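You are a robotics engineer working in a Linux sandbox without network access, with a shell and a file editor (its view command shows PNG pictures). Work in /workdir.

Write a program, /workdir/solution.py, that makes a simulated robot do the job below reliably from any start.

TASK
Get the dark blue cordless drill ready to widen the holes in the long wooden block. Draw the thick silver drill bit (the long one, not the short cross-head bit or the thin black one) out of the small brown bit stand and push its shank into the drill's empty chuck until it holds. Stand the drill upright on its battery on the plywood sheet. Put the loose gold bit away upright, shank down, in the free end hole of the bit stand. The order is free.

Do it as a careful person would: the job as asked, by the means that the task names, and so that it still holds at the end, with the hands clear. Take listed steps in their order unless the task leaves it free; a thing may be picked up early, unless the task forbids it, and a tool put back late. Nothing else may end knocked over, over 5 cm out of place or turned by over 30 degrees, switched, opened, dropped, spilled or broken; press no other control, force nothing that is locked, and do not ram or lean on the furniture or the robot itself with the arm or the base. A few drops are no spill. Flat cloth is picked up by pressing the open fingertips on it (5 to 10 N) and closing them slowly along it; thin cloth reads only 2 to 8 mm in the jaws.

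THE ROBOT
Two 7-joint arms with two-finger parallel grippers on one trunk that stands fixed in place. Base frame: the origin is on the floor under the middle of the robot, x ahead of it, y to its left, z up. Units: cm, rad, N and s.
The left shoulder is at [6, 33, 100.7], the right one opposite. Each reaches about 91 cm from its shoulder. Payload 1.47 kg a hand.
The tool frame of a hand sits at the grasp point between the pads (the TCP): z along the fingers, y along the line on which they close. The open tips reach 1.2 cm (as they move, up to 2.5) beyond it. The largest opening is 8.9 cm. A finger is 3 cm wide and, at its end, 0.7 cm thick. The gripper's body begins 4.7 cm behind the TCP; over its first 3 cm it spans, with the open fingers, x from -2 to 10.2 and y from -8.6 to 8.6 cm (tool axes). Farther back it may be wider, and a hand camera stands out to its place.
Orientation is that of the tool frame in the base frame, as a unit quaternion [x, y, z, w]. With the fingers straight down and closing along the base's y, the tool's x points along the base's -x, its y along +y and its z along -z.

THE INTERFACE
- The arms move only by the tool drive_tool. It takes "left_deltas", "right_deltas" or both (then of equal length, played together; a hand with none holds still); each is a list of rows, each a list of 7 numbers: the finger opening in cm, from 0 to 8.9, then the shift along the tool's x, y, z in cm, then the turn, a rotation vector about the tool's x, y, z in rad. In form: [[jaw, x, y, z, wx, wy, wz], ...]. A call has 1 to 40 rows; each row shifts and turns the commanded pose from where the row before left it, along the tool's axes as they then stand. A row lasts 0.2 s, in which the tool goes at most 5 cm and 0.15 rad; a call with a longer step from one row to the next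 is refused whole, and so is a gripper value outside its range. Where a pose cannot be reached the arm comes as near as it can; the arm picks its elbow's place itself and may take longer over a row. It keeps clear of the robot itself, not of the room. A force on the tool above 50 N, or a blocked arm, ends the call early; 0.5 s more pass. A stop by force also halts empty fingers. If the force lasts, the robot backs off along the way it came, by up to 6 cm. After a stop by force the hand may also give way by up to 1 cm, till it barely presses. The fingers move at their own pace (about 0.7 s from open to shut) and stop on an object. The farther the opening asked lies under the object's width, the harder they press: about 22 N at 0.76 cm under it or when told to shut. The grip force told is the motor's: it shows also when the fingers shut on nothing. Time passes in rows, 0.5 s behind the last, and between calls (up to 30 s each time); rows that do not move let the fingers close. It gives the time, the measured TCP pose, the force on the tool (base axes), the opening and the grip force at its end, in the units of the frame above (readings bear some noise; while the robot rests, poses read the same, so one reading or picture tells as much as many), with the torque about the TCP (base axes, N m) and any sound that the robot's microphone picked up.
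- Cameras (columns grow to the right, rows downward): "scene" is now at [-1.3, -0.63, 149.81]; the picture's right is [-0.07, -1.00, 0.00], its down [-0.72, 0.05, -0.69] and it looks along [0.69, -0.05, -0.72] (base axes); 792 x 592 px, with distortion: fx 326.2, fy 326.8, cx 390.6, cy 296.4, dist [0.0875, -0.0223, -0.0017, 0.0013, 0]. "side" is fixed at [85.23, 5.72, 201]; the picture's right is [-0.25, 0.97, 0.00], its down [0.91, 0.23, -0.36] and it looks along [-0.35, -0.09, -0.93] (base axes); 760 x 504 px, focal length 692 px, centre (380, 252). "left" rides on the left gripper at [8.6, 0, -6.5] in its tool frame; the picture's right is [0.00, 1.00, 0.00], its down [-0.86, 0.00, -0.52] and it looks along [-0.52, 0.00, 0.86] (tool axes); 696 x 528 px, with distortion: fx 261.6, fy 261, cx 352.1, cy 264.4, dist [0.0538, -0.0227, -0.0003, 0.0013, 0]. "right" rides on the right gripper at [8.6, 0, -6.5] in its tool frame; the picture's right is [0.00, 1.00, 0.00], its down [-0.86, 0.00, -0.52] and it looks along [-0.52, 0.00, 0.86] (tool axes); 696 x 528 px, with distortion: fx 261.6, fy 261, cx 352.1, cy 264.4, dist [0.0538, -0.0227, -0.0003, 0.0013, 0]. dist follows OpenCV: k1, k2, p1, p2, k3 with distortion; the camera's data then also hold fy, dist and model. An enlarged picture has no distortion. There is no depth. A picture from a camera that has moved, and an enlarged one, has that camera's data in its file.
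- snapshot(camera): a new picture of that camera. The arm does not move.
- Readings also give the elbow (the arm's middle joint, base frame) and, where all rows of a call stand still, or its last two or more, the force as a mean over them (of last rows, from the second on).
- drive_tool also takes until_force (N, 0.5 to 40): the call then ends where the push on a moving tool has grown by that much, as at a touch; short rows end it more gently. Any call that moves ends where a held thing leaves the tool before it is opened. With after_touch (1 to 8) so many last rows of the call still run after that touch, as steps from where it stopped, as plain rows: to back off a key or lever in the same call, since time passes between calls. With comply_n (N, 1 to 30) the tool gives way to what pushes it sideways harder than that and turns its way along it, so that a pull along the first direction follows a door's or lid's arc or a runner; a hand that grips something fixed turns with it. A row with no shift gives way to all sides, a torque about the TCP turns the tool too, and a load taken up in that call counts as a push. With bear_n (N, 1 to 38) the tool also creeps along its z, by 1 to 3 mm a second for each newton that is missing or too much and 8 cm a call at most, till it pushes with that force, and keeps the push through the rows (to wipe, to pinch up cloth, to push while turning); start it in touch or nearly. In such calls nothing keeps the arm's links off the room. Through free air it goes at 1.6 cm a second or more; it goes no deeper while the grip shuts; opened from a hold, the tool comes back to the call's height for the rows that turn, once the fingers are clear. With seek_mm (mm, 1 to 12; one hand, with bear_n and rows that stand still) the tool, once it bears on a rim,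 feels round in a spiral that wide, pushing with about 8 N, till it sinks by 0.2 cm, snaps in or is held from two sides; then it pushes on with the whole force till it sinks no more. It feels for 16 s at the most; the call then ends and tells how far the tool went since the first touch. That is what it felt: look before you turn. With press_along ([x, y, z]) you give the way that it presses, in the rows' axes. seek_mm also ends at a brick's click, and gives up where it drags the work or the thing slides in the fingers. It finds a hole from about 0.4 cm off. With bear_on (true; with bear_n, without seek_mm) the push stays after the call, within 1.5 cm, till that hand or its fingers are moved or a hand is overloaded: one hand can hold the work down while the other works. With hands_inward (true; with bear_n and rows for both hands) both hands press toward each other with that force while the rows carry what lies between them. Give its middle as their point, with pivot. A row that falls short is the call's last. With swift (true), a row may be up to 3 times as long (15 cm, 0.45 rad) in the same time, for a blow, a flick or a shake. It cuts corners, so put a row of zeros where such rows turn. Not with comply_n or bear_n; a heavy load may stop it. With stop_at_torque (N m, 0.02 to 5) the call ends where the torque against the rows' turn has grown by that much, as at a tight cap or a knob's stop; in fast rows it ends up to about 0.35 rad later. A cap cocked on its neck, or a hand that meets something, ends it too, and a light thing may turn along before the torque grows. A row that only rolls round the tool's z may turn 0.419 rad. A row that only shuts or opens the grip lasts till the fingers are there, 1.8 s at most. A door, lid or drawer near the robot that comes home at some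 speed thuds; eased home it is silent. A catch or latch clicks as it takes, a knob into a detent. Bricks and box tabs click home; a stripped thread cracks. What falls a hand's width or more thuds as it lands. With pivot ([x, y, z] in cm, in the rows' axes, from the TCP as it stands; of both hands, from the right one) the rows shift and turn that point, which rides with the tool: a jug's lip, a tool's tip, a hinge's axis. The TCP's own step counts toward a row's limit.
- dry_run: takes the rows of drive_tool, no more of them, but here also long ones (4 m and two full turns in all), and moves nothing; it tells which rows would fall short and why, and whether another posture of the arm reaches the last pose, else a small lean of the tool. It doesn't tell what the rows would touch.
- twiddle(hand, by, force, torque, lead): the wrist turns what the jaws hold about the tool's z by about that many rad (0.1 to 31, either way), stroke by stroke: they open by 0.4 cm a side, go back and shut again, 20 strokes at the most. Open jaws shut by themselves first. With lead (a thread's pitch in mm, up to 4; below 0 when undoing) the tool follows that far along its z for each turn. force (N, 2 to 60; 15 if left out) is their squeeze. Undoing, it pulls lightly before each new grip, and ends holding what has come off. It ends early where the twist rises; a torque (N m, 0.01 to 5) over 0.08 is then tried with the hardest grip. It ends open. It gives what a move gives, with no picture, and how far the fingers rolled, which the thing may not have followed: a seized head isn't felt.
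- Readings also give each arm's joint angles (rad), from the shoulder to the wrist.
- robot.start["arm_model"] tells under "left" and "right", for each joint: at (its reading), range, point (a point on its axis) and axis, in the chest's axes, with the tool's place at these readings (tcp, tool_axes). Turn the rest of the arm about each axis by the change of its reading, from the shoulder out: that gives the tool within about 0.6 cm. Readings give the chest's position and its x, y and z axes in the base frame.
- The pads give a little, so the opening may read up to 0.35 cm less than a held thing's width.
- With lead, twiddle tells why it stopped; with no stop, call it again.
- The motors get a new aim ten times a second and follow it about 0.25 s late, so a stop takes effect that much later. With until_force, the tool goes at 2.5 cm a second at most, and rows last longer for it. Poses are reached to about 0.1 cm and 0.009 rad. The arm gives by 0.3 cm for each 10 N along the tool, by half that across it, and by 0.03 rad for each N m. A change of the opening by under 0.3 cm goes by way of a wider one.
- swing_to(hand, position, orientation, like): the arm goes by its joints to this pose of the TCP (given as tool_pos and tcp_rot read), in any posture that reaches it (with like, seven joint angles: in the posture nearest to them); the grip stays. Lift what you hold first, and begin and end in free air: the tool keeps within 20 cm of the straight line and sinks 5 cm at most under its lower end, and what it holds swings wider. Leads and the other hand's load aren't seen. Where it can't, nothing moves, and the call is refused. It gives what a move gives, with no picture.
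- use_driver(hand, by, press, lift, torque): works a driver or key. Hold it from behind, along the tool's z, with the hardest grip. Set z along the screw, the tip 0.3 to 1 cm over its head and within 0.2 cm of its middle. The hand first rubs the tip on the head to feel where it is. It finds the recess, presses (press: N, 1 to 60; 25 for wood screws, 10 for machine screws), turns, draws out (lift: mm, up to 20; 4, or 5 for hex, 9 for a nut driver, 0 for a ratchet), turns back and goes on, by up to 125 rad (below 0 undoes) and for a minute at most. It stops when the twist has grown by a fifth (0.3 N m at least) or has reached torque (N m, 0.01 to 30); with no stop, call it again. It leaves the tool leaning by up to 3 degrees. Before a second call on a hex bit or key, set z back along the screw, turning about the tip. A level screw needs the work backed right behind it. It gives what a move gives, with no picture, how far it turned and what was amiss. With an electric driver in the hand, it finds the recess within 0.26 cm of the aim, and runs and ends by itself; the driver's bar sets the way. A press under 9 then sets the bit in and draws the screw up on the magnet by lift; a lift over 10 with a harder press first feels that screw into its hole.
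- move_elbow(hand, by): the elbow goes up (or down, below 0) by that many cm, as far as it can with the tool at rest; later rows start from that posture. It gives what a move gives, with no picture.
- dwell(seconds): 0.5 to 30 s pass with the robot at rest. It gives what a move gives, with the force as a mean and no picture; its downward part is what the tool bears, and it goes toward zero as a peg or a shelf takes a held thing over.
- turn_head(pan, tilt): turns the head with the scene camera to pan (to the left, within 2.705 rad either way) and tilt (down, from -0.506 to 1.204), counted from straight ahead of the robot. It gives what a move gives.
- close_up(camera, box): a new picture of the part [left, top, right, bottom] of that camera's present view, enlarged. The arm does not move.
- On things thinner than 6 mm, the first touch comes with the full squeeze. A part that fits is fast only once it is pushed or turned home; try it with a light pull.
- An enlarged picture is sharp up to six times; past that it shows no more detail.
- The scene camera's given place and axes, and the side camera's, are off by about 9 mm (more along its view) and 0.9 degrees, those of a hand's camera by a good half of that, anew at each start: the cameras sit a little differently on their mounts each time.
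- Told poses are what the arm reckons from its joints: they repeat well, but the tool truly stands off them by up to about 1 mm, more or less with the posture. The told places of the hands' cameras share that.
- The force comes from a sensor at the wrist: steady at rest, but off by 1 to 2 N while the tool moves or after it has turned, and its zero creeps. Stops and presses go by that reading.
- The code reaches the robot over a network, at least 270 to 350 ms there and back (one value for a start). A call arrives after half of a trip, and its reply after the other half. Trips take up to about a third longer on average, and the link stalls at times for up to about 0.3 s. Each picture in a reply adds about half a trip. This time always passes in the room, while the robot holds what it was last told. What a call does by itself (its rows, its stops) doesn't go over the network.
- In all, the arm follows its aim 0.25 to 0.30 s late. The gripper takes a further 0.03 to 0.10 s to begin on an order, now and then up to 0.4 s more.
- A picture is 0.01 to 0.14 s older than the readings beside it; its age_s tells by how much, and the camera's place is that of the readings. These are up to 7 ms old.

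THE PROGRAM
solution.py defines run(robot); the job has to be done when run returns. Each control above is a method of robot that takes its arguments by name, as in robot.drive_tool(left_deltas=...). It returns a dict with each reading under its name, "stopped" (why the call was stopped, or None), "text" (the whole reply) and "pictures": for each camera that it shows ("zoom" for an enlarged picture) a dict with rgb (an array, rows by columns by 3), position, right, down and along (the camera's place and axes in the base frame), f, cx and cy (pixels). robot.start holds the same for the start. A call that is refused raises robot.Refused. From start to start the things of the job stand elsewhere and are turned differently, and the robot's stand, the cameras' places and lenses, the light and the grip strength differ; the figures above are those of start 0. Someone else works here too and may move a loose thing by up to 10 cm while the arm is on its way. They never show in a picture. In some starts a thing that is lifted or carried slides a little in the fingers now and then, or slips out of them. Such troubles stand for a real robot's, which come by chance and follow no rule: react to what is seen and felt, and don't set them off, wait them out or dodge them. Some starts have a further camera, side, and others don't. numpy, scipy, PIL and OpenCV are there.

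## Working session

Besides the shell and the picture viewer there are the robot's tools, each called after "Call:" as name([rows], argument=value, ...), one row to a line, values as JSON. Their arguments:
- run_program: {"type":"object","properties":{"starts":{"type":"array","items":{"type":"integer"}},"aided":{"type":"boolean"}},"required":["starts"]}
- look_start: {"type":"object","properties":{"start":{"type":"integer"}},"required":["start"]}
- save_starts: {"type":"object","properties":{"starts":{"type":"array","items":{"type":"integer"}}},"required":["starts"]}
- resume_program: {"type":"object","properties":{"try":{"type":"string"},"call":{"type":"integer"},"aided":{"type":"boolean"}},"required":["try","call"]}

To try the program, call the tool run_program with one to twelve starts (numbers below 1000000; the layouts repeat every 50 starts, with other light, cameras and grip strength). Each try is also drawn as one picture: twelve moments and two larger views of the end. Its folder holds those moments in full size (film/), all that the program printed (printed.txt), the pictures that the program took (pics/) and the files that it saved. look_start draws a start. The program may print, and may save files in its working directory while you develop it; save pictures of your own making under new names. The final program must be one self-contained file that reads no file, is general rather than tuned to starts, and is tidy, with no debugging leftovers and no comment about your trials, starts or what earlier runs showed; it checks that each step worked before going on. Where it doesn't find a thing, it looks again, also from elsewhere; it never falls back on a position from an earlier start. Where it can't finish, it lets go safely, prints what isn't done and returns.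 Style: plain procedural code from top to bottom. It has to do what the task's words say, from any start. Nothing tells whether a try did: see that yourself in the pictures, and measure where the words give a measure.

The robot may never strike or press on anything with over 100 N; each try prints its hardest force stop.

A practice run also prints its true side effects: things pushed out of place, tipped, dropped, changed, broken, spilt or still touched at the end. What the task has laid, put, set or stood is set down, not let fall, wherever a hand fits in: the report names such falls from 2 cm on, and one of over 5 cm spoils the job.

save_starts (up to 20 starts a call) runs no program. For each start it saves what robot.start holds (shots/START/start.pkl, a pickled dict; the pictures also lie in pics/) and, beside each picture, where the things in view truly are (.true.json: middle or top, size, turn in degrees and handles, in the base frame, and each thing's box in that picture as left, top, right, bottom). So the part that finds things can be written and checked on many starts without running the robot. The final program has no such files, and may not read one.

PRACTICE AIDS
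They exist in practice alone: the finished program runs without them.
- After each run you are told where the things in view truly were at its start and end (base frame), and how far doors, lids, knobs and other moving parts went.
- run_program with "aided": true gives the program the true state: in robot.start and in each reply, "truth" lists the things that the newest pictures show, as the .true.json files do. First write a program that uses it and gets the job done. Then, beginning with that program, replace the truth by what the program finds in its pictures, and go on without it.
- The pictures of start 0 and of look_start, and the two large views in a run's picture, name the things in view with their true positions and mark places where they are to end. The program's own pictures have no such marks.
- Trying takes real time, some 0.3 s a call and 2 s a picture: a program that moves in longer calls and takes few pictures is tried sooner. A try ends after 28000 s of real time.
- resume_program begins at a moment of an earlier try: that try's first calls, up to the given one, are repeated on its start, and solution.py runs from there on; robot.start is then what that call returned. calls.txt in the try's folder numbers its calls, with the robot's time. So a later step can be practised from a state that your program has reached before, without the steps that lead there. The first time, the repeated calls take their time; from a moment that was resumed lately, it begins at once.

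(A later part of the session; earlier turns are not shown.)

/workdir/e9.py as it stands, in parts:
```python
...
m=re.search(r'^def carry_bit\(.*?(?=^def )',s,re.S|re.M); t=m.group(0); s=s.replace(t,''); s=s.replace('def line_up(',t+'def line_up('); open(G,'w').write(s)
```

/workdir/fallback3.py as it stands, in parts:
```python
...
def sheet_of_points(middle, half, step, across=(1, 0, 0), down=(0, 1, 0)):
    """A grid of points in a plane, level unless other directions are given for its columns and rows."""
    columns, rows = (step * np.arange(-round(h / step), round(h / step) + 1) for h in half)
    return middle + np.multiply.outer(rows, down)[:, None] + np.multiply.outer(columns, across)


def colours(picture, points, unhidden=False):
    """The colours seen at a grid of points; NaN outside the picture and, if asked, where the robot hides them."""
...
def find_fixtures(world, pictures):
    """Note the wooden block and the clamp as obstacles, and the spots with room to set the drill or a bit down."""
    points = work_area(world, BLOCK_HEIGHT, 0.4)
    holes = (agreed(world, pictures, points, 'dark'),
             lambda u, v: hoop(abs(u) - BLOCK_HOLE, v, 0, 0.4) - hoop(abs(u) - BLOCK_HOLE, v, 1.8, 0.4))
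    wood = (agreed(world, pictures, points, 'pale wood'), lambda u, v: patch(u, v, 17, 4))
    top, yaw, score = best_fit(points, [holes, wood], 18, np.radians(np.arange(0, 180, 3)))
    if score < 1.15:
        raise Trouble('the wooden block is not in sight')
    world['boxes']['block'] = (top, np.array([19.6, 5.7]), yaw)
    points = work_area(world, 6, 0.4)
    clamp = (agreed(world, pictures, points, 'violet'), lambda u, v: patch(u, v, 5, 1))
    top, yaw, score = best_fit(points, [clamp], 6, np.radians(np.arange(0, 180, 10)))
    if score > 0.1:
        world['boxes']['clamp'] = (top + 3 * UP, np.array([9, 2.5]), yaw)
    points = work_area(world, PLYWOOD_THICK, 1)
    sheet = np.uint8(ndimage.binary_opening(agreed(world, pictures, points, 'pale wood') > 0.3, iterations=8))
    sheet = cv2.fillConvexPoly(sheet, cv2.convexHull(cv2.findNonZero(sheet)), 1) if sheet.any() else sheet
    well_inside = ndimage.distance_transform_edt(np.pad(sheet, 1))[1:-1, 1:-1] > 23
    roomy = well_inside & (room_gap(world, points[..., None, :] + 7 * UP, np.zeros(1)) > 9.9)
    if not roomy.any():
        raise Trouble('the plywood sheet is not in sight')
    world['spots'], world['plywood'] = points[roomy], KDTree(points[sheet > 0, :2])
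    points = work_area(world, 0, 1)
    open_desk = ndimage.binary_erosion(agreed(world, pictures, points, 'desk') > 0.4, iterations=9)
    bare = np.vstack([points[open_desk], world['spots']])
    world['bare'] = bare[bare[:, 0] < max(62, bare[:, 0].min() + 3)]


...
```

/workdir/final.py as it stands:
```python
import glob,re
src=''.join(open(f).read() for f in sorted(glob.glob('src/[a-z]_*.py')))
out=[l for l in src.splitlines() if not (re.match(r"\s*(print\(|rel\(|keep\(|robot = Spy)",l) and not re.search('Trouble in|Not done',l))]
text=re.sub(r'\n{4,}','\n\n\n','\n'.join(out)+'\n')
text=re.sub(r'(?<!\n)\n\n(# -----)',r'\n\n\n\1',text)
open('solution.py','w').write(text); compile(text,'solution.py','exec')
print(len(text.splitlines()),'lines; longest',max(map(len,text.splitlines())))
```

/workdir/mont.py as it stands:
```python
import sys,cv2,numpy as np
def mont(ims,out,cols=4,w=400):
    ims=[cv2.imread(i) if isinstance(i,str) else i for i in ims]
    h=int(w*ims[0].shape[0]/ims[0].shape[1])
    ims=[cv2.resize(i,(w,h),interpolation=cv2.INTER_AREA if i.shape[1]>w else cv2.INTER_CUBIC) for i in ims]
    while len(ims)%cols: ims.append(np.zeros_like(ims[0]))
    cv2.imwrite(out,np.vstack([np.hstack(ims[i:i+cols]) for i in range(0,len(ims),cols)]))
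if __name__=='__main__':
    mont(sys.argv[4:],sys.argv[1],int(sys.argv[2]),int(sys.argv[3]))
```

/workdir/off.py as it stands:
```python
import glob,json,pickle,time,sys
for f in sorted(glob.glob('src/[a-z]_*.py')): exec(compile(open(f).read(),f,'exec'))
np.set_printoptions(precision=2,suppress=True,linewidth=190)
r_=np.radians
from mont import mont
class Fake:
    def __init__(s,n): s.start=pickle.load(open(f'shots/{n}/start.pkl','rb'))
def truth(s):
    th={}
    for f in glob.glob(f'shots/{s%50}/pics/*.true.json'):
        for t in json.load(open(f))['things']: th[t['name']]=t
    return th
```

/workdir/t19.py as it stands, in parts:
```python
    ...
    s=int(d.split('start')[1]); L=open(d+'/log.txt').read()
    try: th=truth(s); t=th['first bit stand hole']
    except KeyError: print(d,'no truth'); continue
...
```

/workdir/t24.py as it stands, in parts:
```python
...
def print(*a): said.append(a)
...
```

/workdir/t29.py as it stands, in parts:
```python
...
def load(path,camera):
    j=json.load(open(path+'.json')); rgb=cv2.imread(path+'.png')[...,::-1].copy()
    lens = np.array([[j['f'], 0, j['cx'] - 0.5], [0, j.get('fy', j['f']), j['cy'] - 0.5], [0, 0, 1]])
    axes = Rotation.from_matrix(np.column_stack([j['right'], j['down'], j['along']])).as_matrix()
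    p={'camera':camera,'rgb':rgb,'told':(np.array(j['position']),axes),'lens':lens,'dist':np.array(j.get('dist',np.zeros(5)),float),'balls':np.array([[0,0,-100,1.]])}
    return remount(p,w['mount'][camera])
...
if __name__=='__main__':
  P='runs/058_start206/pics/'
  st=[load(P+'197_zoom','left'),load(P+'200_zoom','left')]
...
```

```bash
cd /workdir && cat > t33.py <<'EOF'
exec(open('off.py').read())
ims=[]
for d in ('052_start41','052_start97','041_start50','040_start77','040_start67','041_start74'):
    for f in sorted(glob.glob(f'runs/{d}/k*lying.pkl')):
        w,(pic,near,yaw)=pickle.load(open(f,'rb')); print(f,near,round(np.degrees(yaw)))
EOF
python3 t33.py; awk '/pinch True/{f=1} f' runs/052_start97/log.txt | head -10 | cut -c1-230;  awk '/pinch True/{f=1} f' runs/052_start41/log.txt | head -10 | cut -c1-230
```

```text
runs/052_start41/k05_lying.pkl [49.76 20.26 75.42] 180
runs/052_start41/k07_lying.pkl [52.46 27.28 75.42] 165
runs/052_start97/k05_lying.pkl [49.58 20.08 75.35] 180
runs/052_start97/k07_lying.pkl [55.52 22.06 75.35] 180
runs/041_start50/k05_lying.pkl [54.62 19.9  75.27] 180
runs/041_start50/k06_lying.pkl [50.84 24.76 75.27] 165
runs/041_start50/k08_lying.pkl [56.78 19.9  75.27] 170
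runs/041_start50/k09_lying.pkl [53.   26.02 75.27] 165
runs/040_start77/k05_lying.pkl [54.62 14.86 75.26] 180
runs/040_start77/k06_lying.pkl [51.2  20.98 75.26] 180
runs/040_start77/k08_lying.pkl [49.4  15.22 75.26] 180
runs/040_start77/k09_lying.pkl [49.4  22.24 75.26] 155
runs/040_start67/k05_lying.pkl [59.3  19.9  75.59] 180
runs/040_start67/k07_lying.pkl [55.52 24.4  75.59] 175
runs/040_start67/k10_lying.pkl [55.7  51.58 75.59] 90
runs/040_start67/k14_lying.pkl [58.4  49.96 75.59] 0
runs/040_start67/k15_lying.pkl [57.32 55.18 75.59] 120
runs/041_start74/k08_lying.pkl [49.58 19.9  75.4 ] 180
runs/041_start74/k10_lying.pkl [57.68 23.32 75.4 ] 180
pinch True 2.5
   # 187 play<rest<set_jaw<pinch_bit l t 397.8 [48.15, 19.89, 90.54] F [0.5, 0.0, -0.2] op 1.6 0.0 q [-0.2 -0.   0.5  2.2  0.   0.9  0.3]  {'_mean force': [0.64, 0.01, 0.22]}
   # 188 close_up {'camera': 'left', 'box': [225, 105, 476, 297]}
   # 189 play<glide<pinch_bit<pick_up_bit l t 405.6 [52.25, 20.08, 78.48] F [0.1, -0.4, 0.2] op 1.6 0.1 q [-0.1  0.4  0.4  2.2 -0.2  0.6  0.4]  
   # 190 play<glide<shift_by<pinch_bit l t 408.7 [52.24, 20.1, 77.55] F [0.3, -0.1, 0.4] op 1.6 0.1 q [-0.1  0.4  0.4  2.2 -0.2  0.6  0.4] in row 11 (left hand): TOUCH 
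   # 191 play<glide<shift_by<pinch_bit l t 410.1 [52.25, 20.09, 77.55] F [-1.7, 0.8, 4.6] op 1.6 0.2 q [-0.1  0.4  0.4  2.2 -0.2  0.6  0.4]  
   # 192 play<rest<set_jaw<pinch_bit l t 412.0 [52.24, 20.06, 77.44] F [-0.9, -0.2, 3.0] op 0.0 21.0 q [-0.1  0.4  0.4  2.2 -0.2  0.6  0.4]  {'_mean force': [-1.0, -0.04, 3.59]}
   # 193 play<glide<pinch_bit<pick_up_bit l t 414.0 [52.14, 20.09, 88.47] F [0.4, 0.4, 0.0] op 0.0 21.2 q [-0.1  0.1  0.4  2.1 -0.1  0.9  0.3]  
Trouble in putting the gold bit away: the fingers missed the gold bit
   # 194 play<rest<set_jaw<attempt l t 415.6 [52.13, 20.1, 88.36] F [0.2, 0.3, -0.1] op 1.6 0.1 q [-0.1  0.1  0.4  2.1 -0.1  0.9  0.3]  {'_mean force': [-0.01, -0.02, -0.18]}
pinch True 2.5
   # 185 play<rest<set_jaw<pinch_bit l t 384.8 [48.27, 20.19, 90.58] F [-0.5, -0.1, -2.9] op 1.6 0.0 q [-0.1 -0.   0.4  2.2  0.   0.9  0.3]  {'_mean force': [-0.54, 0.07, -3.01]}
   # 186 close_up {'camera': 'left', 'box': [227, 108, 478, 298]}
   # 187 play<glide<pinch_bit<pick_up_bit l t 392.7 [52.24, 20.06, 78.5] F [0.2, 0.0, 0.3] op 1.6 0.0 q [-0.1  0.3  0.3  2.2 -0.2  0.6  0.4]  
   # 188 play<glide<shift_by<pinch_bit l t 395.9 [52.29, 20.05, 77.52] F [0.0, 0.0, 0.3] op 1.6 0.0 q [-0.1  0.4  0.3  2.2 -0.2  0.6  0.4] in row 12 (left hand): TOUCH 
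   # 189 play<glide<shift_by<pinch_bit l t 397.4 [52.3, 20.04, 77.51] F [-1.7, 0.7, 4.6] op 1.6 0.1 q [-0.1  0.4  0.3  2.2 -0.2  0.6  0.4]  
   # 190 play<rest<set_jaw<pinch_bit l t 399.1 [52.22, 19.98, 77.44] F [-1.1, -1.6, 3.5] op 0.0 22.7 q [-0.1  0.4  0.3  2.2 -0.2  0.6  0.4]  {'_mean force': [-1.03, -1.22, 3.42]}
   # 191 play<glide<pinch_bit<pick_up_bit l t 401.2 [52.24, 20.07, 88.5] F [0.0, 0.1, -0.1] op 0.0 22.5 q [-0.1  0.1  0.4  2.1 -0.1  0.9  0.3]  
Trouble in putting the gold bit away: the fingers missed the gold bit
   # 192 play<rest<set_jaw<attempt l t 402.9 [52.25, 20.07, 88.5] F [0.0, 0.0, -0.2] op 1.6 0.1 q [-0.1  0.1  0.4  2.1 -0.1  0.9  0.3]  {'_mean force': [0.01, 0.07, -0.14]}
```

```bash
cd /workdir && cat > t34.py <<'EOF'
from t29 import *
P='runs/058_start206/pics/'
ps=[load(P+f'{n:03d}_left','left') for n in (7,12,17,22,27,32,37,42)]
pts=sheet_of_points(np.array([70,25,w['desk']+2]),(70,40),0.1,(0,-1,0),(-1,0,0))
im=np.nanmedian([colours(p,pts) for p in ps],0); im=np.uint8(np.nan_to_num(im))[...,::-1].copy()
px=lambda x,y:(int((95-y)*10),int((110-x)*10))
for s in range(50):
    t=truth(s)
    if 'first bit stand hole' in t and 'plywood sheet' in t:
        g=lambda d:np.array(d.get('centre') or d.get('top'))
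        h=g(t['first bit stand hole'])-g(t['plywood sheet'])+[67,-27,76.2]
        cv2.circle(im,px(*h[:2]),4,(0,0,255),-1)
    for k in t:
        if 'key' in k: print(s,t[k])
for x in range(40,110,10): cv2.putText(im,str(x),px(x,94),0,0.5,(0,255,0))
for y in range(-40,95,10): cv2.putText(im,str(y),px(31,y),0,0.5,(0,255,0))
cv2.imwrite('v/m.png',im)
EOF
python3 t34.py 2>&1 | cut -c1-250 | head -8
```

```text
(no output)
```

View /workdir/v/m.png

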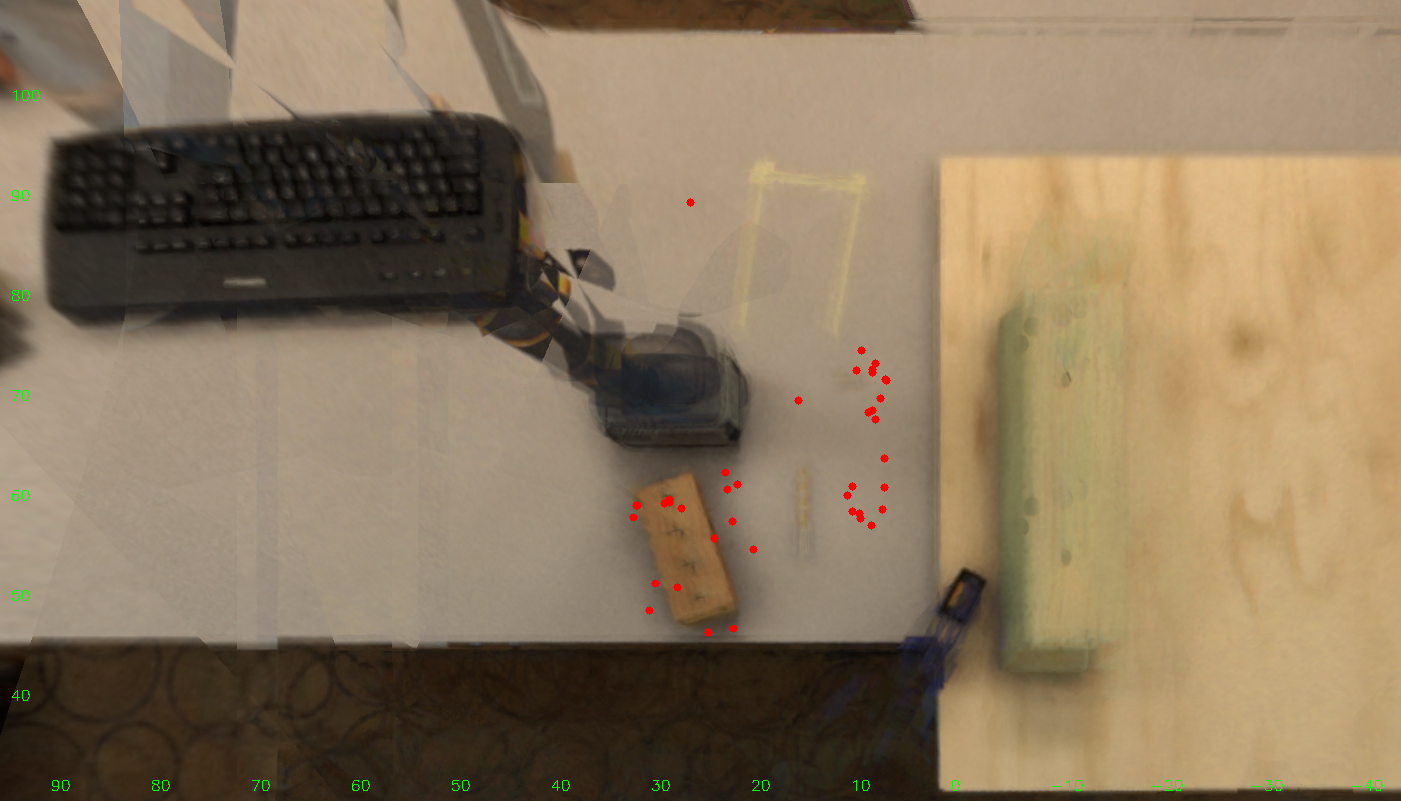

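```bash
cd /workdir && python3 - <<'EOF'
exec(open('off.py').read())
g=lambda d:np.array(d.get('centre') or d.get('top'))
for s in range(50):
    t=truth(s)
    if 'first bit stand hole' in t and 'plywood sheet' in t:
        h=g(t['first bit stand hole'])-g(t['plywood sheet'])+[67,-27,76.2]
        if h[0]>80 or (h[0]>65 and h[1]>14): print(s,g(t['first bit stand hole']))
EOF
python3 final.py && python3 lint.py
```

```text
5 [59.9 15.2 76. ]
21 [84.7 26.  76. ]
1383 lines; longest 130
unused top {'run'}
```

Call:
run_program(starts=[256,221,208,209,210,211,212,213,214,215,216,217])

```text
start 256: the program ran to its end; ended at 480 s after 241 calls; force stops 0; side effects: none; picture: runs/061_start256/film.png
truly, at the start (base frame, cm): drill chuck middle [70.0, 26.1, 106.2], turned to -0.0 degrees (shut 0.0, open 360.0); cordless angle drill middle [70.0, 28.1, 94.4], turned -90.0 degrees; plywood sheet top [67.0, -27.0, 76.2], turned 90.0 degrees; gold drill bit middle [59.7, 15.0, 75.3], turned 90.0 degrees; first bit stand hole top [60.1, 28.1, 76.0], turned 18.0 degrees
truly, at the end (base frame, cm): drill chuck middle [53.0, -24.4, 107.4], turned to 0.8 degrees (shut 0.0, open 360.0); cordless angle drill middle [54.6, -25.7, 95.6], turned 139.0 degrees; plywood sheet top [67.0, -27.0, 76.2], turned 90.0 degrees; gold drill bit middle [60.0, 28.1, 80.7], turned 25.0 degrees; first bit stand hole top [60.1, 28.1, 76.0], turned 18.0 degrees; thick silver drill bit middle [49.8, -21.5, 107.4], turned -131.0 degrees; drill direction switch middle [54.8, -26.6, 97.4], slid to 0.5 (shut -0.5, open 0.5); drill trigger middle [54.2, -25.4, 94.1], slid to -0.0 (shut 0.0, open 0.7)
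truly, parts that move: drill chuck turns from 0 (shut) to 360 (open) degrees: -0 at the start, -0 to 0.8 on the way, 0.8 at the end; drill direction switch slides from -5 (shut) to 5 (open) mm: 5 at the start, 5 to 5 on the way, 5 at the end; drill trigger slides from 0 (shut) to 7 (open) mm: -0 at the start, -0 to -0 on the way, -0 at the end; sleep key slides from 0 (shut) to 2 (open) mm: -0 at the start, -0 to -0 on the way, -0 at the end; mute key slides from 0 (shut) to 2 (open) mm: -0 at the start, -0 to -0 on the way, -0 at the end; zoom key slides from 0 (shut) to 2 (open) mm: -0 at the start, -0 to -0 on the way, -0 at the end; escape key slides from 0 (shut) to 4 (open) mm: -0 at the start, -0 to -0 on the way, -0 at the end; sliding clamp jaw slides from 0 (shut) to 135 (open) mm: 41.7 at the start, 41.7 to 41.7 on the way, 41.7 at the end

start 221: the program ran to its end; ended at 1667 s after 909 calls; force stops 0; side effects: bit tipped; picture: runs/061_start221/film.png
truly, at the start (base frame, cm): drill chuck middle [65.0, 26.0, 106.2], turned to -0.0 degrees (shut 0.0, open 360.0); cordless angle drill middle [65.0, 28.1, 94.4], turned -90.0 degrees; plywood sheet top [62.0, -27.0, 76.2], turned 90.0 degrees; gold drill bit middle [54.8, 15.0, 75.3], turned 90.0 degrees; first bit stand hole top [84.7, 25.9, 76.0], turned -14.0 degrees; bar clamp middle [42.4, 0.5, 68.1], turned 152.0 degrees; wooden block middle [55.6, -9.2, 80.6], turned 90.0 degrees
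truly, at the end (base frame, cm): drill chuck middle [53.1, -24.2, 107.4], turned to 2.4 degrees (shut 0.0, open 360.0); cordless angle drill middle [54.6, -25.5, 95.6], turned 137.0 degrees; plywood sheet top [62.0, -27.0, 76.2], turned 90.0 degrees; gold drill bit middle [84.7, 26.0, 80.7], turned 21.0 degrees; first bit stand hole top [84.7, 25.9, 76.0], turned -14.0 degrees; drill direction switch middle [54.8, -26.4, 97.4], slid to 0.5 (shut -0.5, open 0.5); drill trigger middle [54.2, -25.2, 94.1], slid to -0.0 (shut 0.0, open 0.7)
truly, parts that move: drill chuck turns from 0 (shut) to 360 (open) degrees: -0 at the start, -0 to 2.4 on the way, 2.4 at the end; drill direction switch slides from -5 (shut) to 5 (open) mm: 5 at the start, 5 to 5 on the way, 5 at the end; drill trigger slides from 0 (shut) to 7 (open) mm: -0 at the start, -0 to -0 on the way, -0 at the end; sleep key slides from 0 (shut) to 2 (open) mm: -0 at the start, -0 to -0 on the way, -0 at the end; mute key slides from 0 (shut) to 2 (open) mm: -0 at the start, -0 to -0 on the way, -0 at the end; zoom key slides from 0 (shut) to 2 (open) mm: -0 at the start, -0 to -0 on the way, -0 at the end; escape key slides from 0 (shut) to 4 (open) mm: -0 at the start, -0 to -0 on the way, -0 at the end; sliding clamp jaw slides from 0 (shut) to 135 (open) mm: 41.7 at the start, 41.7 to 41.7 on the way, 41.7 at the end
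Trouble in fitting the silver bit: the left arm was stopped on its way
Trouble in fitting the silver bit: the silver bit is not where it seemed to be
Trouble in fitting the silver bit: the silver bit is not where it seemed to be
Trouble in fitting the silver bit: the silver bit is not where it seemed to be
Trouble in fitting the silver bit: the silver bit is not where it seemed to be
Trouble in fitting the silver bit: the silver bit is not where it seemed to be
Trouble in fitting the silver bit: the silver bit is not where it seemed to be
Trouble in fitting the silver bit: the silver bit is not where it seemed to be
Trouble in fitting the silver bit: the silver bit is not where it seemed to be
Trouble in fitting the silver bit: the silver bit is not where it seemed to be
Trouble in fitting the silver bit: the silver bit is not where it seemed to be
Trouble in fitting the silver bit: the silver bit is not where it seemed to be
Not done: fitting the silver bit

start 208: the program ran to its end; ended at 662 s after 307 calls; force stops 0; side effects: none; picture: runs/061_start208/film.png
truly, at the start (base frame, cm): drill chuck middle [65.0, 21.1, 106.2], turned to -0.0 degrees (shut 0.0, open 360.0); cordless angle drill middle [65.0, 23.1, 94.4], turned -90.0 degrees; plywood sheet top [62.0, -32.0, 76.2], turned 90.0 degrees; gold drill bit middle [54.7, 10.0, 75.3], turned 90.0 degrees; first bit stand hole top [46.7, 24.6, 76.0], turned 106.0 degrees; drill direction switch middle [65.5, 23.9, 96.2], slid to 0.5 (shut -0.5, open 0.5)
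truly, at the end (base frame, cm): drill chuck middle [53.8, -29.6, 107.4], turned to -1.3 degrees (shut 0.0, open 360.0); cordless angle drill middle [55.3, -31.0, 95.6], turned 138.0 degrees; plywood sheet top [62.0, -32.0, 76.2], turned 90.0 degrees; gold drill bit middle [46.8, 24.6, 80.7], turned -1.0 degrees; first bit stand hole top [46.7, 24.6, 76.0], turned 106.0 degrees; thick silver drill bit middle [50.6, -26.7, 107.4], turned 48.0 degrees; drill direction switch middle [55.6, -31.9, 97.4], slid to 0.5 (shut -0.5, open 0.5); drill trigger middle [55.0, -30.7, 94.1], slid to -0.0 (shut 0.0, open 0.7)
truly, parts that move: drill chuck turns from 0 (shut) to 360 (open) degrees: -0 at the start, -1.3 to -0 on the way, -1.3 at the end; drill direction switch slides from -5 (shut) to 5 (open) mm: 5 at the start, 5 to 5 on the way, 5 at the end; drill trigger slides from 0 (shut) to 7 (open) mm: -0 at the start, -0 to -0 on the way, -0 at the end; sleep key slides from 0 (shut) to 2 (open) mm: -0 at the start, -0 to -0 on the way, -0 at the end; mute key slides from 0 (shut) to 2 (open) mm: -0 at the start, -0 to -0 on the way, -0 at the end; quieter key slides from 0 (shut) to 2 (open) mm: -0 at the start, -0 to -0 on the way, -0 at the end; louder key slides from 0 (shut) to 2 (open) mm: -0 at the start, -0 to -0 on the way, -0 at the end; zoom key slides from 0 (shut) to 2 (open) mm: -0 at the start, -0 to -0 on the way, -0 at the end
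Trouble in putting the gold bit away: the gold bit is not in its hole

start 209: the program ran to its end; ended at 458 s after 225 calls; force stops 0; side effects: none; picture: runs/061_start209/film.png
truly, at the start (base frame, cm): drill chuck middle [65.0, 26.0, 106.2], turned to -0.0 degrees (shut 0.0, open 360.0); cordless angle drill middle [65.0, 28.1, 94.4], turned -90.0 degrees; plywood sheet top [62.0, -27.0, 76.2], turned 90.0 degrees; gold drill bit middle [54.8, 15.0, 75.3], turned 90.0 degrees; first bit stand hole top [54.1, 6.8, 76.0], turned -169.0 degrees
truly, at the end (base frame, cm): drill chuck middle [53.2, -26.6, 107.4], turned to 1.4 degrees (shut 0.0, open 360.0); cordless angle drill middle [54.8, -27.9, 95.6], turned 140.0 degrees; plywood sheet top [62.0, -27.0, 76.2], turned 90.0 degrees; gold drill bit middle [54.1, 6.8, 80.7], turned -14.0 degrees; first bit stand hole top [54.1, 6.8, 76.0], turned -169.0 degrees; thick silver drill bit middle [49.9, -23.8, 107.4], turned 50.0 degrees; drill direction switch middle [55.1, -28.8, 97.4], slid to 0.5 (shut -0.5, open 0.5); drill trigger middle [54.5, -27.6, 94.1], slid to -0.0 (shut 0.0, open 0.7)
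truly, parts that move: drill chuck turns from 0 (shut) to 360 (open) degrees: -0 at the start, -0 to 1.6 on the way, 1.4 at the end; drill direction switch slides from -5 (shut) to 5 (open) mm: 5 at the start, 5 to 5 on the way, 5 at the end; drill trigger slides from 0 (shut) to 7 (open) mm: -0 at the start, -0 to -0 on the way, -0 at the end; sleep key slides from 0 (shut) to 2 (open) mm: -0 at the start, -0 to -0 on the way, -0 at the end; mute key slides from 0 (shut) to 2 (open) mm: -0 at the start, -0 to -0 on the way, -0 at the end; zoom key slides from 0 (shut) to 2 (open) mm: -0 at the start, -0 to -0 on the way, -0 at the end; escape key slides from 0 (shut) to 4 (open) mm: -0 at the start, -0 to -0 on the way, -0 at the end; sliding clamp jaw slides from 0 (shut) to 135 (open) mm: 41.7 at the start, 41.7 to 41.7 on the way, 41.7 at the end

start 210: the program ran to its end; ended at 459 s after 222 calls; force stops 0; side effects: none; picture: runs/061_start210/film.png
truly, at the start (base frame, cm): drill chuck middle [70.0, 26.0, 106.2], turned to -0.0 degrees (shut 0.0, open 360.0); cordless angle drill middle [70.0, 28.1, 94.4], turned -90.0 degrees; plywood sheet top [67.0, -27.0, 76.2], turned 90.0 degrees; gold drill bit middle [59.8, 15.0, 75.3], turned 90.0 degrees; first bit stand hole top [68.8, 8.2, 76.0], turned 5.0 degrees
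truly, at the end (base frame, cm): drill chuck middle [54.5, -24.3, 107.4], turned to -0.1 degrees (shut 0.0, open 360.0); cordless angle drill middle [56.0, -25.7, 95.6], turned 138.0 degrees; plywood sheet top [67.0, -27.0, 76.2], turned 90.0 degrees; gold drill bit middle [68.9, 8.1, 80.7], turned -3.0 degrees; first bit stand hole top [68.8, 8.2, 76.0], turned 5.0 degrees; thick silver drill bit middle [51.3, -21.4, 107.4], turned 48.0 degrees; drill direction switch middle [56.3, -26.6, 97.4], slid to 0.5 (shut -0.5, open 0.5); drill trigger middle [55.7, -25.4, 94.1], slid to -0.0 (shut 0.0, open 0.7)
truly, parts that move: drill chuck turns from 0 (shut) to 360 (open) degrees: -0 at the start, -0.1 to -0 on the way, -0.1 at the end; drill direction switch slides from -5 (shut) to 5 (open) mm: 5 at the start, 5 to 5 on the way, 5 at the end; drill trigger slides from 0 (shut) to 7 (open) mm: -0 at the start, -0 to -0 on the way, -0 at the end; sleep key slides from 0 (shut) to 2 (open) mm: -0 at the start, -0 to -0 on the way, -0 at the end; mute key slides from 0 (shut) to 2 (open) mm: -0 at the start, -0 to -0 on the way, -0 at the end; zoom key slides from 0 (shut) to 2 (open) mm: -0 at the start, -0 to -0 on the way, -0 at the end; escape key slides from 0 (shut) to 4 (open) mm: -0 at the start, -0 to -0 on the way, -0 at the end; sliding clamp jaw slides from 0 (shut) to 135 (open) mm: 41.7 at the start, 41.7 to 41.7 on the way, 41.7 at the end

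start 211: the program ran to its end; ended at 581 s after 278 calls; force stops 0; side effects: none; picture: runs/061_start211/film.png
truly, at the start (base frame, cm): drill chuck middle [65.0, 26.0, 106.2], turned to -0.0 degrees (shut 0.0, open 360.0); cordless angle drill middle [65.0, 28.1, 94.4], turned -90.0 degrees; plywood sheet top [62.0, -27.0, 76.2], turned 90.0 degrees; gold drill bit middle [54.8, 15.0, 75.3], turned 90.0 degrees; first bit stand hole top [46.3, 27.3, 76.0], turned -160.0 degrees
truly, at the end (base frame, cm): drill chuck middle [53.6, -25.1, 107.4], turned to 2.0 degrees (shut 0.0, open 360.0); cordless angle drill middle [55.0, -26.6, 95.6], turned 136.0 degrees; plywood sheet top [62.0, -27.0, 76.2], turned 90.0 degrees; gold drill bit middle [46.2, 27.2, 80.7], turned -61.0 degrees; first bit stand hole top [46.2, 27.3, 76.0], turned -160.0 degrees; thick silver drill bit middle [50.5, -22.1, 107.4], turned 46.0 degrees; drill direction switch middle [55.3, -27.5, 97.4], slid to 0.5 (shut -0.5, open 0.5); drill trigger middle [54.7, -26.2, 94.1], slid to -0.0 (shut 0.0, open 0.7)
truly, parts that move: drill chuck turns from 0 (shut) to 360 (open) degrees: -0 at the start, -0 to 2.2 on the way, 2 at the end; drill direction switch slides from -5 (shut) to 5 (open) mm: 5 at the start, 5 to 5 on the way, 5 at the end; drill trigger slides from 0 (shut) to 7 (open) mm: -0 at the start, -0 to -0 on the way, -0 at the end; sleep key slides from 0 (shut) to 2 (open) mm: -0 at the start, -0 to -0 on the way, -0 at the end; mute key slides from 0 (shut) to 2 (open) mm: -0 at the start, -0 to -0 on the way, -0 at the end; zoom key slides from 0 (shut) to 2 (open) mm: -0 at the start, -0 to -0 on the way, -0 at the end; escape key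 slides from 0 (shut) to 4 (open) mm: -0 at the start, -0 to -0 on the way, -0 at the end; sliding clamp jaw slides from 0 (shut) to 135 (open) mm: 41.7 at the start, 41.7 to 41.7 on the way, 41.7 at the end
Trouble in putting the gold bit away: the gold bit did not come up with the fingers

start 212: the program ran to its end; ended at 453 s after 227 calls; force stops 0; side effects: none; picture: runs/061_start212/film.png
truly, at the start (base frame, cm): drill chuck middle [70.0, 26.0, 106.2], turned to -0.0 degrees (shut 0.0, open 360.0); cordless angle drill middle [70.0, 28.1, 94.4], turned -90.0 degrees; plywood sheet top [67.0, -27.0, 76.2], turned 90.0 degrees; gold drill bit middle [59.8, 15.0, 75.3], turned 90.0 degrees; first bit stand hole top [68.1, 7.4, 76.0], turned 5.0 degrees; bar clamp middle [47.4, 0.5, 68.1], turned 152.0 degrees; wooden block middle [60.6, -9.2, 80.6], turned 90.0 degrees
truly, at the end (base frame, cm): drill chuck middle [53.1, -24.0, 107.4], turned to -0.5 degrees (shut 0.0, open 360.0); cordless angle drill middle [54.5, -25.4, 95.6], turned 137.0 degrees; plywood sheet top [67.0, -27.0, 76.2], turned 90.0 degrees; gold drill bit middle [68.1, 7.5, 80.7], turned 12.0 degrees; first bit stand hole top [68.1, 7.4, 76.0], turned 5.0 degrees; thick silver drill bit middle [49.9, -21.1, 107.4], turned 47.0 degrees; drill direction switch middle [54.8, -26.3, 97.4], slid to 0.5 (shut -0.5, open 0.5); drill trigger middle [54.2, -25.1, 94.1], slid to -0.0 (shut 0.0, open 0.7)
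truly, parts that move: drill chuck turns from 0 (shut) to 360 (open) degrees: -0 at the start, -0.5 to -0 on the way, -0.5 at the end; drill direction switch slides from -5 (shut) to 5 (open) mm: 5 at the start, 5 to 5 on the way, 5 at the end; drill trigger slides from 0 (shut) to 7 (open) mm: -0 at the start, -0 to -0 on the way, -0 at the end; sleep key slides from 0 (shut) to 2 (open) mm: -0 at the start, -0 to -0 on the way, -0 at the end; mute key slides from 0 (shut) to 2 (open) mm: -0 at the start, -0 to -0 on the way, -0 at the end; zoom key slides from 0 (shut) to 2 (open) mm: -0 at the start, -0 to -0 on the way, -0 at the end; escape key slides from 0 (shut) to 4 (open) mm: -0 at the start, -0 to -0 on the way, -0 at the end; sliding clamp jaw slides from 0 (shut) to 135 (open) mm: 41.7 at the start, 41.7 to 41.7 on the way, 41.7 at the end

start 213: the program ran to its end; ended at 462 s after 226 calls; force stops 0; side effects: none; picture: runs/061_start213/film.png
truly, at the start (base frame, cm): drill chuck middle [65.0, 26.0, 106.2], turned to -0.0 degrees (shut 0.0, open 360.0); cordless angle drill middle [65.0, 28.1, 94.4], turned -90.0 degrees; plywood sheet top [62.0, -27.0, 76.2], turned 90.0 degrees; gold drill bit middle [54.8, 15.0, 75.3], turned 90.0 degrees; first bit stand hole top [44.0, 30.1, 76.0], turned 118.0 degrees; drill direction switch middle [65.5, 28.9, 96.2], slid to 0.5 (shut -0.5, open 0.5)
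truly, at the end (base frame, cm): drill chuck middle [54.0, -25.3, 107.4], turned to -1.9 degrees (shut 0.0, open 360.0); cordless angle drill middle [55.6, -26.6, 95.6], turned 139.0 degrees; plywood sheet top [62.0, -27.0, 76.2], turned 90.0 degrees; gold drill bit middle [43.9, 30.1, 80.7], turned 18.0 degrees; first bit stand hole top [44.0, 30.1, 76.0], turned 118.0 degrees; thick silver drill bit middle [50.8, -22.4, 107.4], turned 49.0 degrees; drill direction switch middle [55.9, -27.5, 97.4], slid to 0.5 (shut -0.5, open 0.5); drill trigger middle [55.3, -26.3, 94.1], slid to -0.0 (shut 0.0, open 0.7)
truly, parts that move: drill chuck turns from 0 (shut) to 360 (open) degrees: -0 at the start, -1.9 to -0 on the way, -1.9 at the end; drill direction switch slides from -5 (shut) to 5 (open) mm: 5 at the start, 5 to 5 on the way, 5 at the end; drill trigger slides from 0 (shut) to 7 (open) mm: -0 at the start, -0 to -0 on the way, -0 at the end; sleep key slides from 0 (shut) to 2 (open) mm: -0 at the start, -0 to -0 on the way, -0 at the end; mute key slides from 0 (shut) to 2 (open) mm: -0 at the start, -0 to -0 on the way, -0 at the end; zoom key slides from 0 (shut) to 2 (open) mm: -0 at the start, -0 to -0 on the way, -0 at the end; escape key slides from 0 (shut) to 4 (open) mm: -0 at the start, -0 to -0 on the way, -0 at the end; sliding clamp jaw slides from 0 (shut) to 135 (open) mm: 41.7 at the start, 41.7 to 41.7 on the way, 41.7 at the end

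start 214: the program ran to its end; ended at 479 s after 226 calls; force stops 0; side effects: none; picture: runs/061_start214/film.png
truly, at the start (base frame, cm): drill chuck middle [65.0, 26.1, 106.2], turned to -0.0 degrees (shut 0.0, open 360.0); cordless angle drill middle [65.0, 28.1, 94.4], turned -90.0 degrees; plywood sheet top [62.0, -27.0, 76.2], turned 90.0 degrees; gold drill bit middle [54.7, 15.0, 75.3], turned 90.0 degrees; first bit stand hole top [70.0, 8.9, 76.0], turned 6.0 degrees; wooden block middle [55.7, -9.2, 80.6], turned 90.0 degrees
truly, at the end (base frame, cm): drill chuck middle [54.5, -25.5, 107.4], turned to -0.1 degrees (shut 0.0, open 360.0); cordless angle drill middle [56.0, -26.9, 95.6], turned 138.0 degrees; plywood sheet top [62.0, -27.0, 76.2], turned 90.0 degrees; gold drill bit middle [70.2, 9.0, 80.7], turned 16.0 degrees; first bit stand hole top [70.0, 8.9, 76.0], turned 6.0 degrees; thick silver drill bit middle [51.3, -22.6, 107.4], turned -132.0 degrees; drill direction switch middle [56.3, -27.8, 97.4], slid to 0.5 (shut -0.5, open 0.5); drill trigger middle [55.7, -26.6, 94.1], slid to -0.0 (shut 0.0, open 0.7)
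truly, parts that move: drill chuck turns from 0 (shut) to 360 (open) degrees: -0 at the start, -0.1 to -0 on the way, -0.1 at the end; drill direction switch slides from -5 (shut) to 5 (open) mm: 5 at the start, 5 to 5 on the way, 5 at the end; drill trigger slides from 0 (shut) to 7 (open) mm: -0 at the start, -0 to -0 on the way, -0 at the end; sleep key slides from 0 (shut) to 2 (open) mm: -0 at the start, -0 to -0 on the way, -0 at the end; mute key slides from 0 (shut) to 2 (open) mm: -0 at the start, -0 to -0 on the way, -0 at the end; zoom key slides from 0 (shut) to 2 (open) mm: -0 at the start, -0 to -0 on the way, -0 at the end; escape key slides from 0 (shut) to 4 (open) mm: -0 at the start, -0 to -0 on the way, -0 at the end; sliding clamp jaw slides from 0 (shut) to 135 (open) mm: 41.7 at the start, 41.7 to 41.7 on the way, 41.7 at the end

start 215: the program ran to its end; ended at 516 s after 253 calls; force stops 0; side effects: none; picture: runs/061_start215/film.png
truly, at the start (base frame, cm): drill chuck middle [70.0, 26.1, 106.2], turned to -0.0 degrees (shut 0.0, open 360.0); cordless angle drill middle [70.0, 28.1, 94.4], turned -90.0 degrees; plywood sheet top [67.0, -27.0, 76.2], turned 90.0 degrees; gold drill bit middle [59.7, 15.0, 75.3], turned 90.0 degrees; first bit stand hole top [61.4, 9.8, 76.0], turned 158.0 degrees
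truly, at the end (base frame, cm): drill chuck middle [54.3, -25.0, 107.4], turned to -0.2 degrees (shut 0.0, open 360.0); cordless angle drill middle [55.9, -26.2, 95.6], turned 142.0 degrees; plywood sheet top [67.0, -27.0, 76.2], turned 90.0 degrees; gold drill bit middle [61.3, 9.8, 80.7], turned -18.0 degrees; first bit stand hole top [61.4, 9.8, 76.0], turned 158.0 degrees; thick silver drill bit middle [50.9, -22.3, 107.4], turned 52.0 degrees; drill direction switch middle [56.2, -27.1, 97.4], slid to 0.5 (shut -0.5, open 0.5); drill trigger middle [55.5, -25.9, 94.1], slid to -0.0 (shut 0.0, open 0.7)
truly, parts that move: drill chuck turns from 0 (shut) to 360 (open) degrees: -0 at the start, -0.2 to -0 on the way, -0.2 at the end; drill direction switch slides from -5 (shut) to 5 (open) mm: 5 at the start, 5 to 5 on the way, 5 at the end; drill trigger slides from 0 (shut) to 7 (open) mm: -0 at the start, -0 to -0 on the way, -0 at the end; sleep key slides from 0 (shut) to 2 (open) mm: -0 at the start, -0 to -0 on the way, -0 at the end; mute key slides from 0 (shut) to 2 (open) mm: -0 at the start, -0 to -0 on the way, -0 at the end; zoom key slides from 0 (shut) to 2 (open) mm: -0 at the start, -0 to -0 on the way, -0 at the end; escape key slides from 0 (shut) to 4 (open) mm: -0 at the start, -0 to -0 on the way, -0 at the end; sliding clamp jaw slides from 0 (shut) to 135 (open) mm: 41.7 at the start, 41.7 to 41.7 on the way, 41.7 at the end

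start 216: the program ran to its end; ended at 468 s after 233 calls; force stops 0; side effects: none; picture: runs/061_start216/film.png
truly, at the start (base frame, cm): drill chuck middle [65.0, 31.0, 106.2], turned to -0.0 degrees (shut 0.0, open 360.0); cordless angle drill middle [65.0, 33.1, 94.4], turned -90.0 degrees; plywood sheet top [62.0, -22.0, 76.2], turned 90.0 degrees; gold drill bit middle [54.8, 20.0, 75.3], turned 90.0 degrees; first bit stand hole top [56.3, 11.6, 76.0], turned -179.0 degrees
truly, at the end (base frame, cm): drill chuck middle [50.0, -19.4, 107.4], turned to -2.4 degrees (shut 0.0, open 360.0); cordless angle drill middle [51.6, -20.6, 95.6], turned 141.0 degrees; plywood sheet top [62.0, -22.0, 76.2], turned 90.0 degrees; gold drill bit middle [56.3, 11.6, 80.7], turned 10.0 degrees; first bit stand hole top [56.3, 11.6, 76.0], turned -179.0 degrees; thick silver drill bit middle [46.7, -16.6, 107.4], turned -129.0 degrees; drill direction switch middle [51.9, -21.5, 97.4], slid to 0.5 (shut -0.5, open 0.5); drill trigger middle [51.3, -20.4, 94.1], slid to -0.0 (shut 0.0, open 0.7)
truly, parts that move: drill chuck turns from 0 (shut) to 360 (open) degrees: -0 at the start, -2.6 to -0 on the way, -2.4 at the end; drill direction switch slides from -5 (shut) to 5 (open) mm: 5 at the start, 5 to 5 on the way, 5 at the end; drill trigger slides from 0 (shut) to 7 (open) mm: -0 at the start, -0 to -0 on the way, -0 at the end; sleep key slides from 0 (shut) to 2 (open) mm: -0 at the start, -0 to -0 on the way, -0 at the end; mute key slides from 0 (shut) to 2 (open) mm: -0 at the start, -0 to -0 on the way, -0 at the end; zoom key slides from 0 (shut) to 2 (open) mm: -0 at the start, -0 to -0 on the way, -0 at the end; escape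 key slides from 0 (shut) to 4 (open) mm: -0 at the start, -0 to -0 on the way, -0 at the end; sliding clamp jaw slides from 0 (shut) to 135 (open) mm: 41.7 at the start, 41.7 to 41.7 on the way, 41.7 at the end

start 217: the program ran to its end; ended at 455 s after 224 calls; force stops 0; side effects: none; picture: runs/061_start217/film.png
truly, at the start (base frame, cm): drill chuck middle [70.0, 31.0, 106.2], turned to -0.0 degrees (shut 0.0, open 360.0); cordless angle drill middle [70.0, 33.1, 94.4], turned -90.0 degrees; plywood sheet top [67.0, -22.0, 76.2], turned 90.0 degrees; gold drill bit middle [59.8, 20.0, 75.3], turned 90.0 degrees; first bit stand hole top [59.6, 36.3, 76.0], turned 44.0 degrees
truly, at the end (base frame, cm): drill chuck middle [53.2, -19.9, 107.4], turned to -0.2 degrees (shut 0.0, open 360.0); cordless angle drill middle [54.8, -21.1, 95.6], turned 142.0 degrees; plywood sheet top [67.0, -22.0, 76.2], turned 90.0 degrees; gold drill bit middle [59.7, 36.2, 80.8], turned 30.0 degrees; first bit stand hole top [59.6, 36.2, 76.0], turned 45.0 degrees; thick silver drill bit middle [49.8, -17.2, 107.4], turned 52.0 degrees; drill direction switch middle [55.1, -22.0, 97.4], slid to 0.5 (shut -0.5, open 0.5)
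truly, parts that move: drill chuck turns from 0 (shut) to 360 (open) degrees: -0 at the start, -0.2 to 0.2 on the way, -0.2 at the end; drill direction switch slides from -5 (shut) to 5 (open) mm: 5 at the start, 5 to 5 on the way, 5 at the end; drill trigger slides from 0 (shut) to 7 (open) mm: -0 at the start, -0 to -0 on the way, -0 at the end; sleep key slides from 0 (shut) to 2 (open) mm: -0 at the start, -0 to -0 on the way, -0 at the end; mute key slides from 0 (shut) to 2 (open) mm: -0 at the start, -0 to -0 on the way, -0 at the end; escape key slides from 0 (shut) to 4 (open) mm: -0 at the start, -0 to -0 on the way, -0 at the end; zoom key slides from 0 (shut) to 2 (open) mm: -0 at the start, -0 to -0 on the way, -0 at the end; sliding clamp jaw slides from 0 (shut) to 135 (open) mm: 41.7 at the start, 41.7 to 41.7 on the way, 41.7 at the end
```

```bash
cd /workdir && cp solution.py fallback4.py; p=runs/061_start221/pics; ls $p | grep png | sed -n 14,75p | tr '\n' ' '; sed -n 112,140p runs/061_start221/calls.txt | tr '\n' ';'
```

```text
049_zoom.png 052_zoom.png 054_zoom.png 084_zoom.png 088_zoom.png 092_zoom.png 096_zoom.png 100_zoom.png 103_zoom.png 110_zoom.png 115_zoom.png 119_zoom.png 124_zoom.png 127_zoom.png 131_zoom.png 134_zoom.png 139_zoom.png 144_left.png 147_left.png 158_zoom.png 163_zoom.png 167_zoom.png 172_zoom.png 175_zoom.png 178_zoom.png 182_zoom.png 186_zoom.png 189_zoom.png 192_zoom.png 196_zoom.png 199_zoom.png 204_zoom.png 208_zoom.png 212_zoom.png 217_zoom.png 220_zoom.png 223_zoom.png 226_zoom.png 231_zoom.png 234_zoom.png 237_zoom.png 240_zoom.png 244_left.png 248_left.png 252_left.png 256_left.png 261_left.png 264_left.png 268_left.png 272_left.png 273_scene.png 276_zoom.png 280_zoom.png 285_zoom.png 289_zoom.png 293_zoom.png 296_zoom.png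 300_zoom.png 303_zoom.png 307_zoom.png 310_zoom.png 313_zoom.png 112 225.7 s drive_tool;113 226.1 s close_up;114 230.0 s swing_to;115 230.3 s dry_run;116 232.2 s drive_tool;117 233.8 s drive_tool;118 234.2 s snapshot;119 238.2 s drive_tool;120 238.6 s snapshot;121 240.7 s drive_tool;122 243.3 s drive_tool;123 245.4 s drive_tool;124 247.9 s dry_run;125 252.8 s drive_tool;126 254.5 s drive_tool;127 258.2 s swing_to;128 260.5 s swing_to;129 261.6 s drive_tool;130 261.9 s close_up;131 269.7 s swing_to;132 273.2 s swing_to;133 274.2 s drive_tool;134 274.6 s close_up;135 277.6 s swing_to;136 279.8 s swing_to;137 280.9 s drive_tool;138 281.2 s close_up;139 285.3 s swing_to;140 287.3 s swing_to;
```

View /workdir/runs/061_start221/film.png

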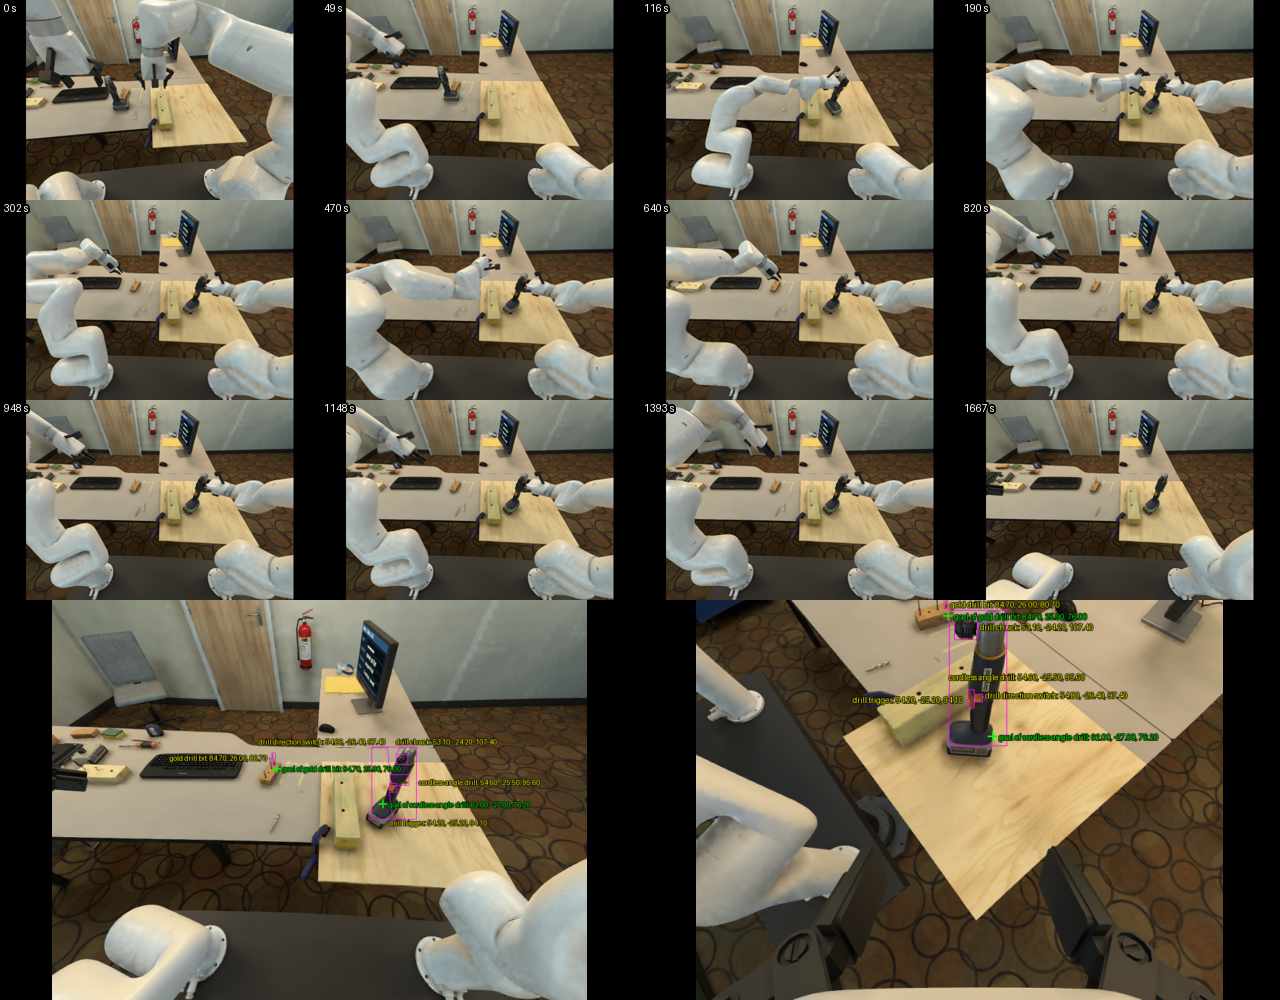

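```bash
cd /workdir; p=runs/061_start221/pics; python3 mont.py v/m.png 3 500 $p/189_zoom.png $p/192_zoom.png $p/196_zoom.png $p/199_zoom.png $p/276_zoom.png $p/240_zoom.png; grep -n "def bit_maps" -A95 src/e_find.py | grep -n "print"
```

```text
37:245-    print('standing', feet.reshape(-1, 3)[score.argmax()], score.max())
67:275-    print('ends', np.array(ripples))
75:283-        print('held bit hidden')
88:296-    print('held', place[[0, 2, 1]] - rim * way, np.degrees(yaw), score, sight)
```

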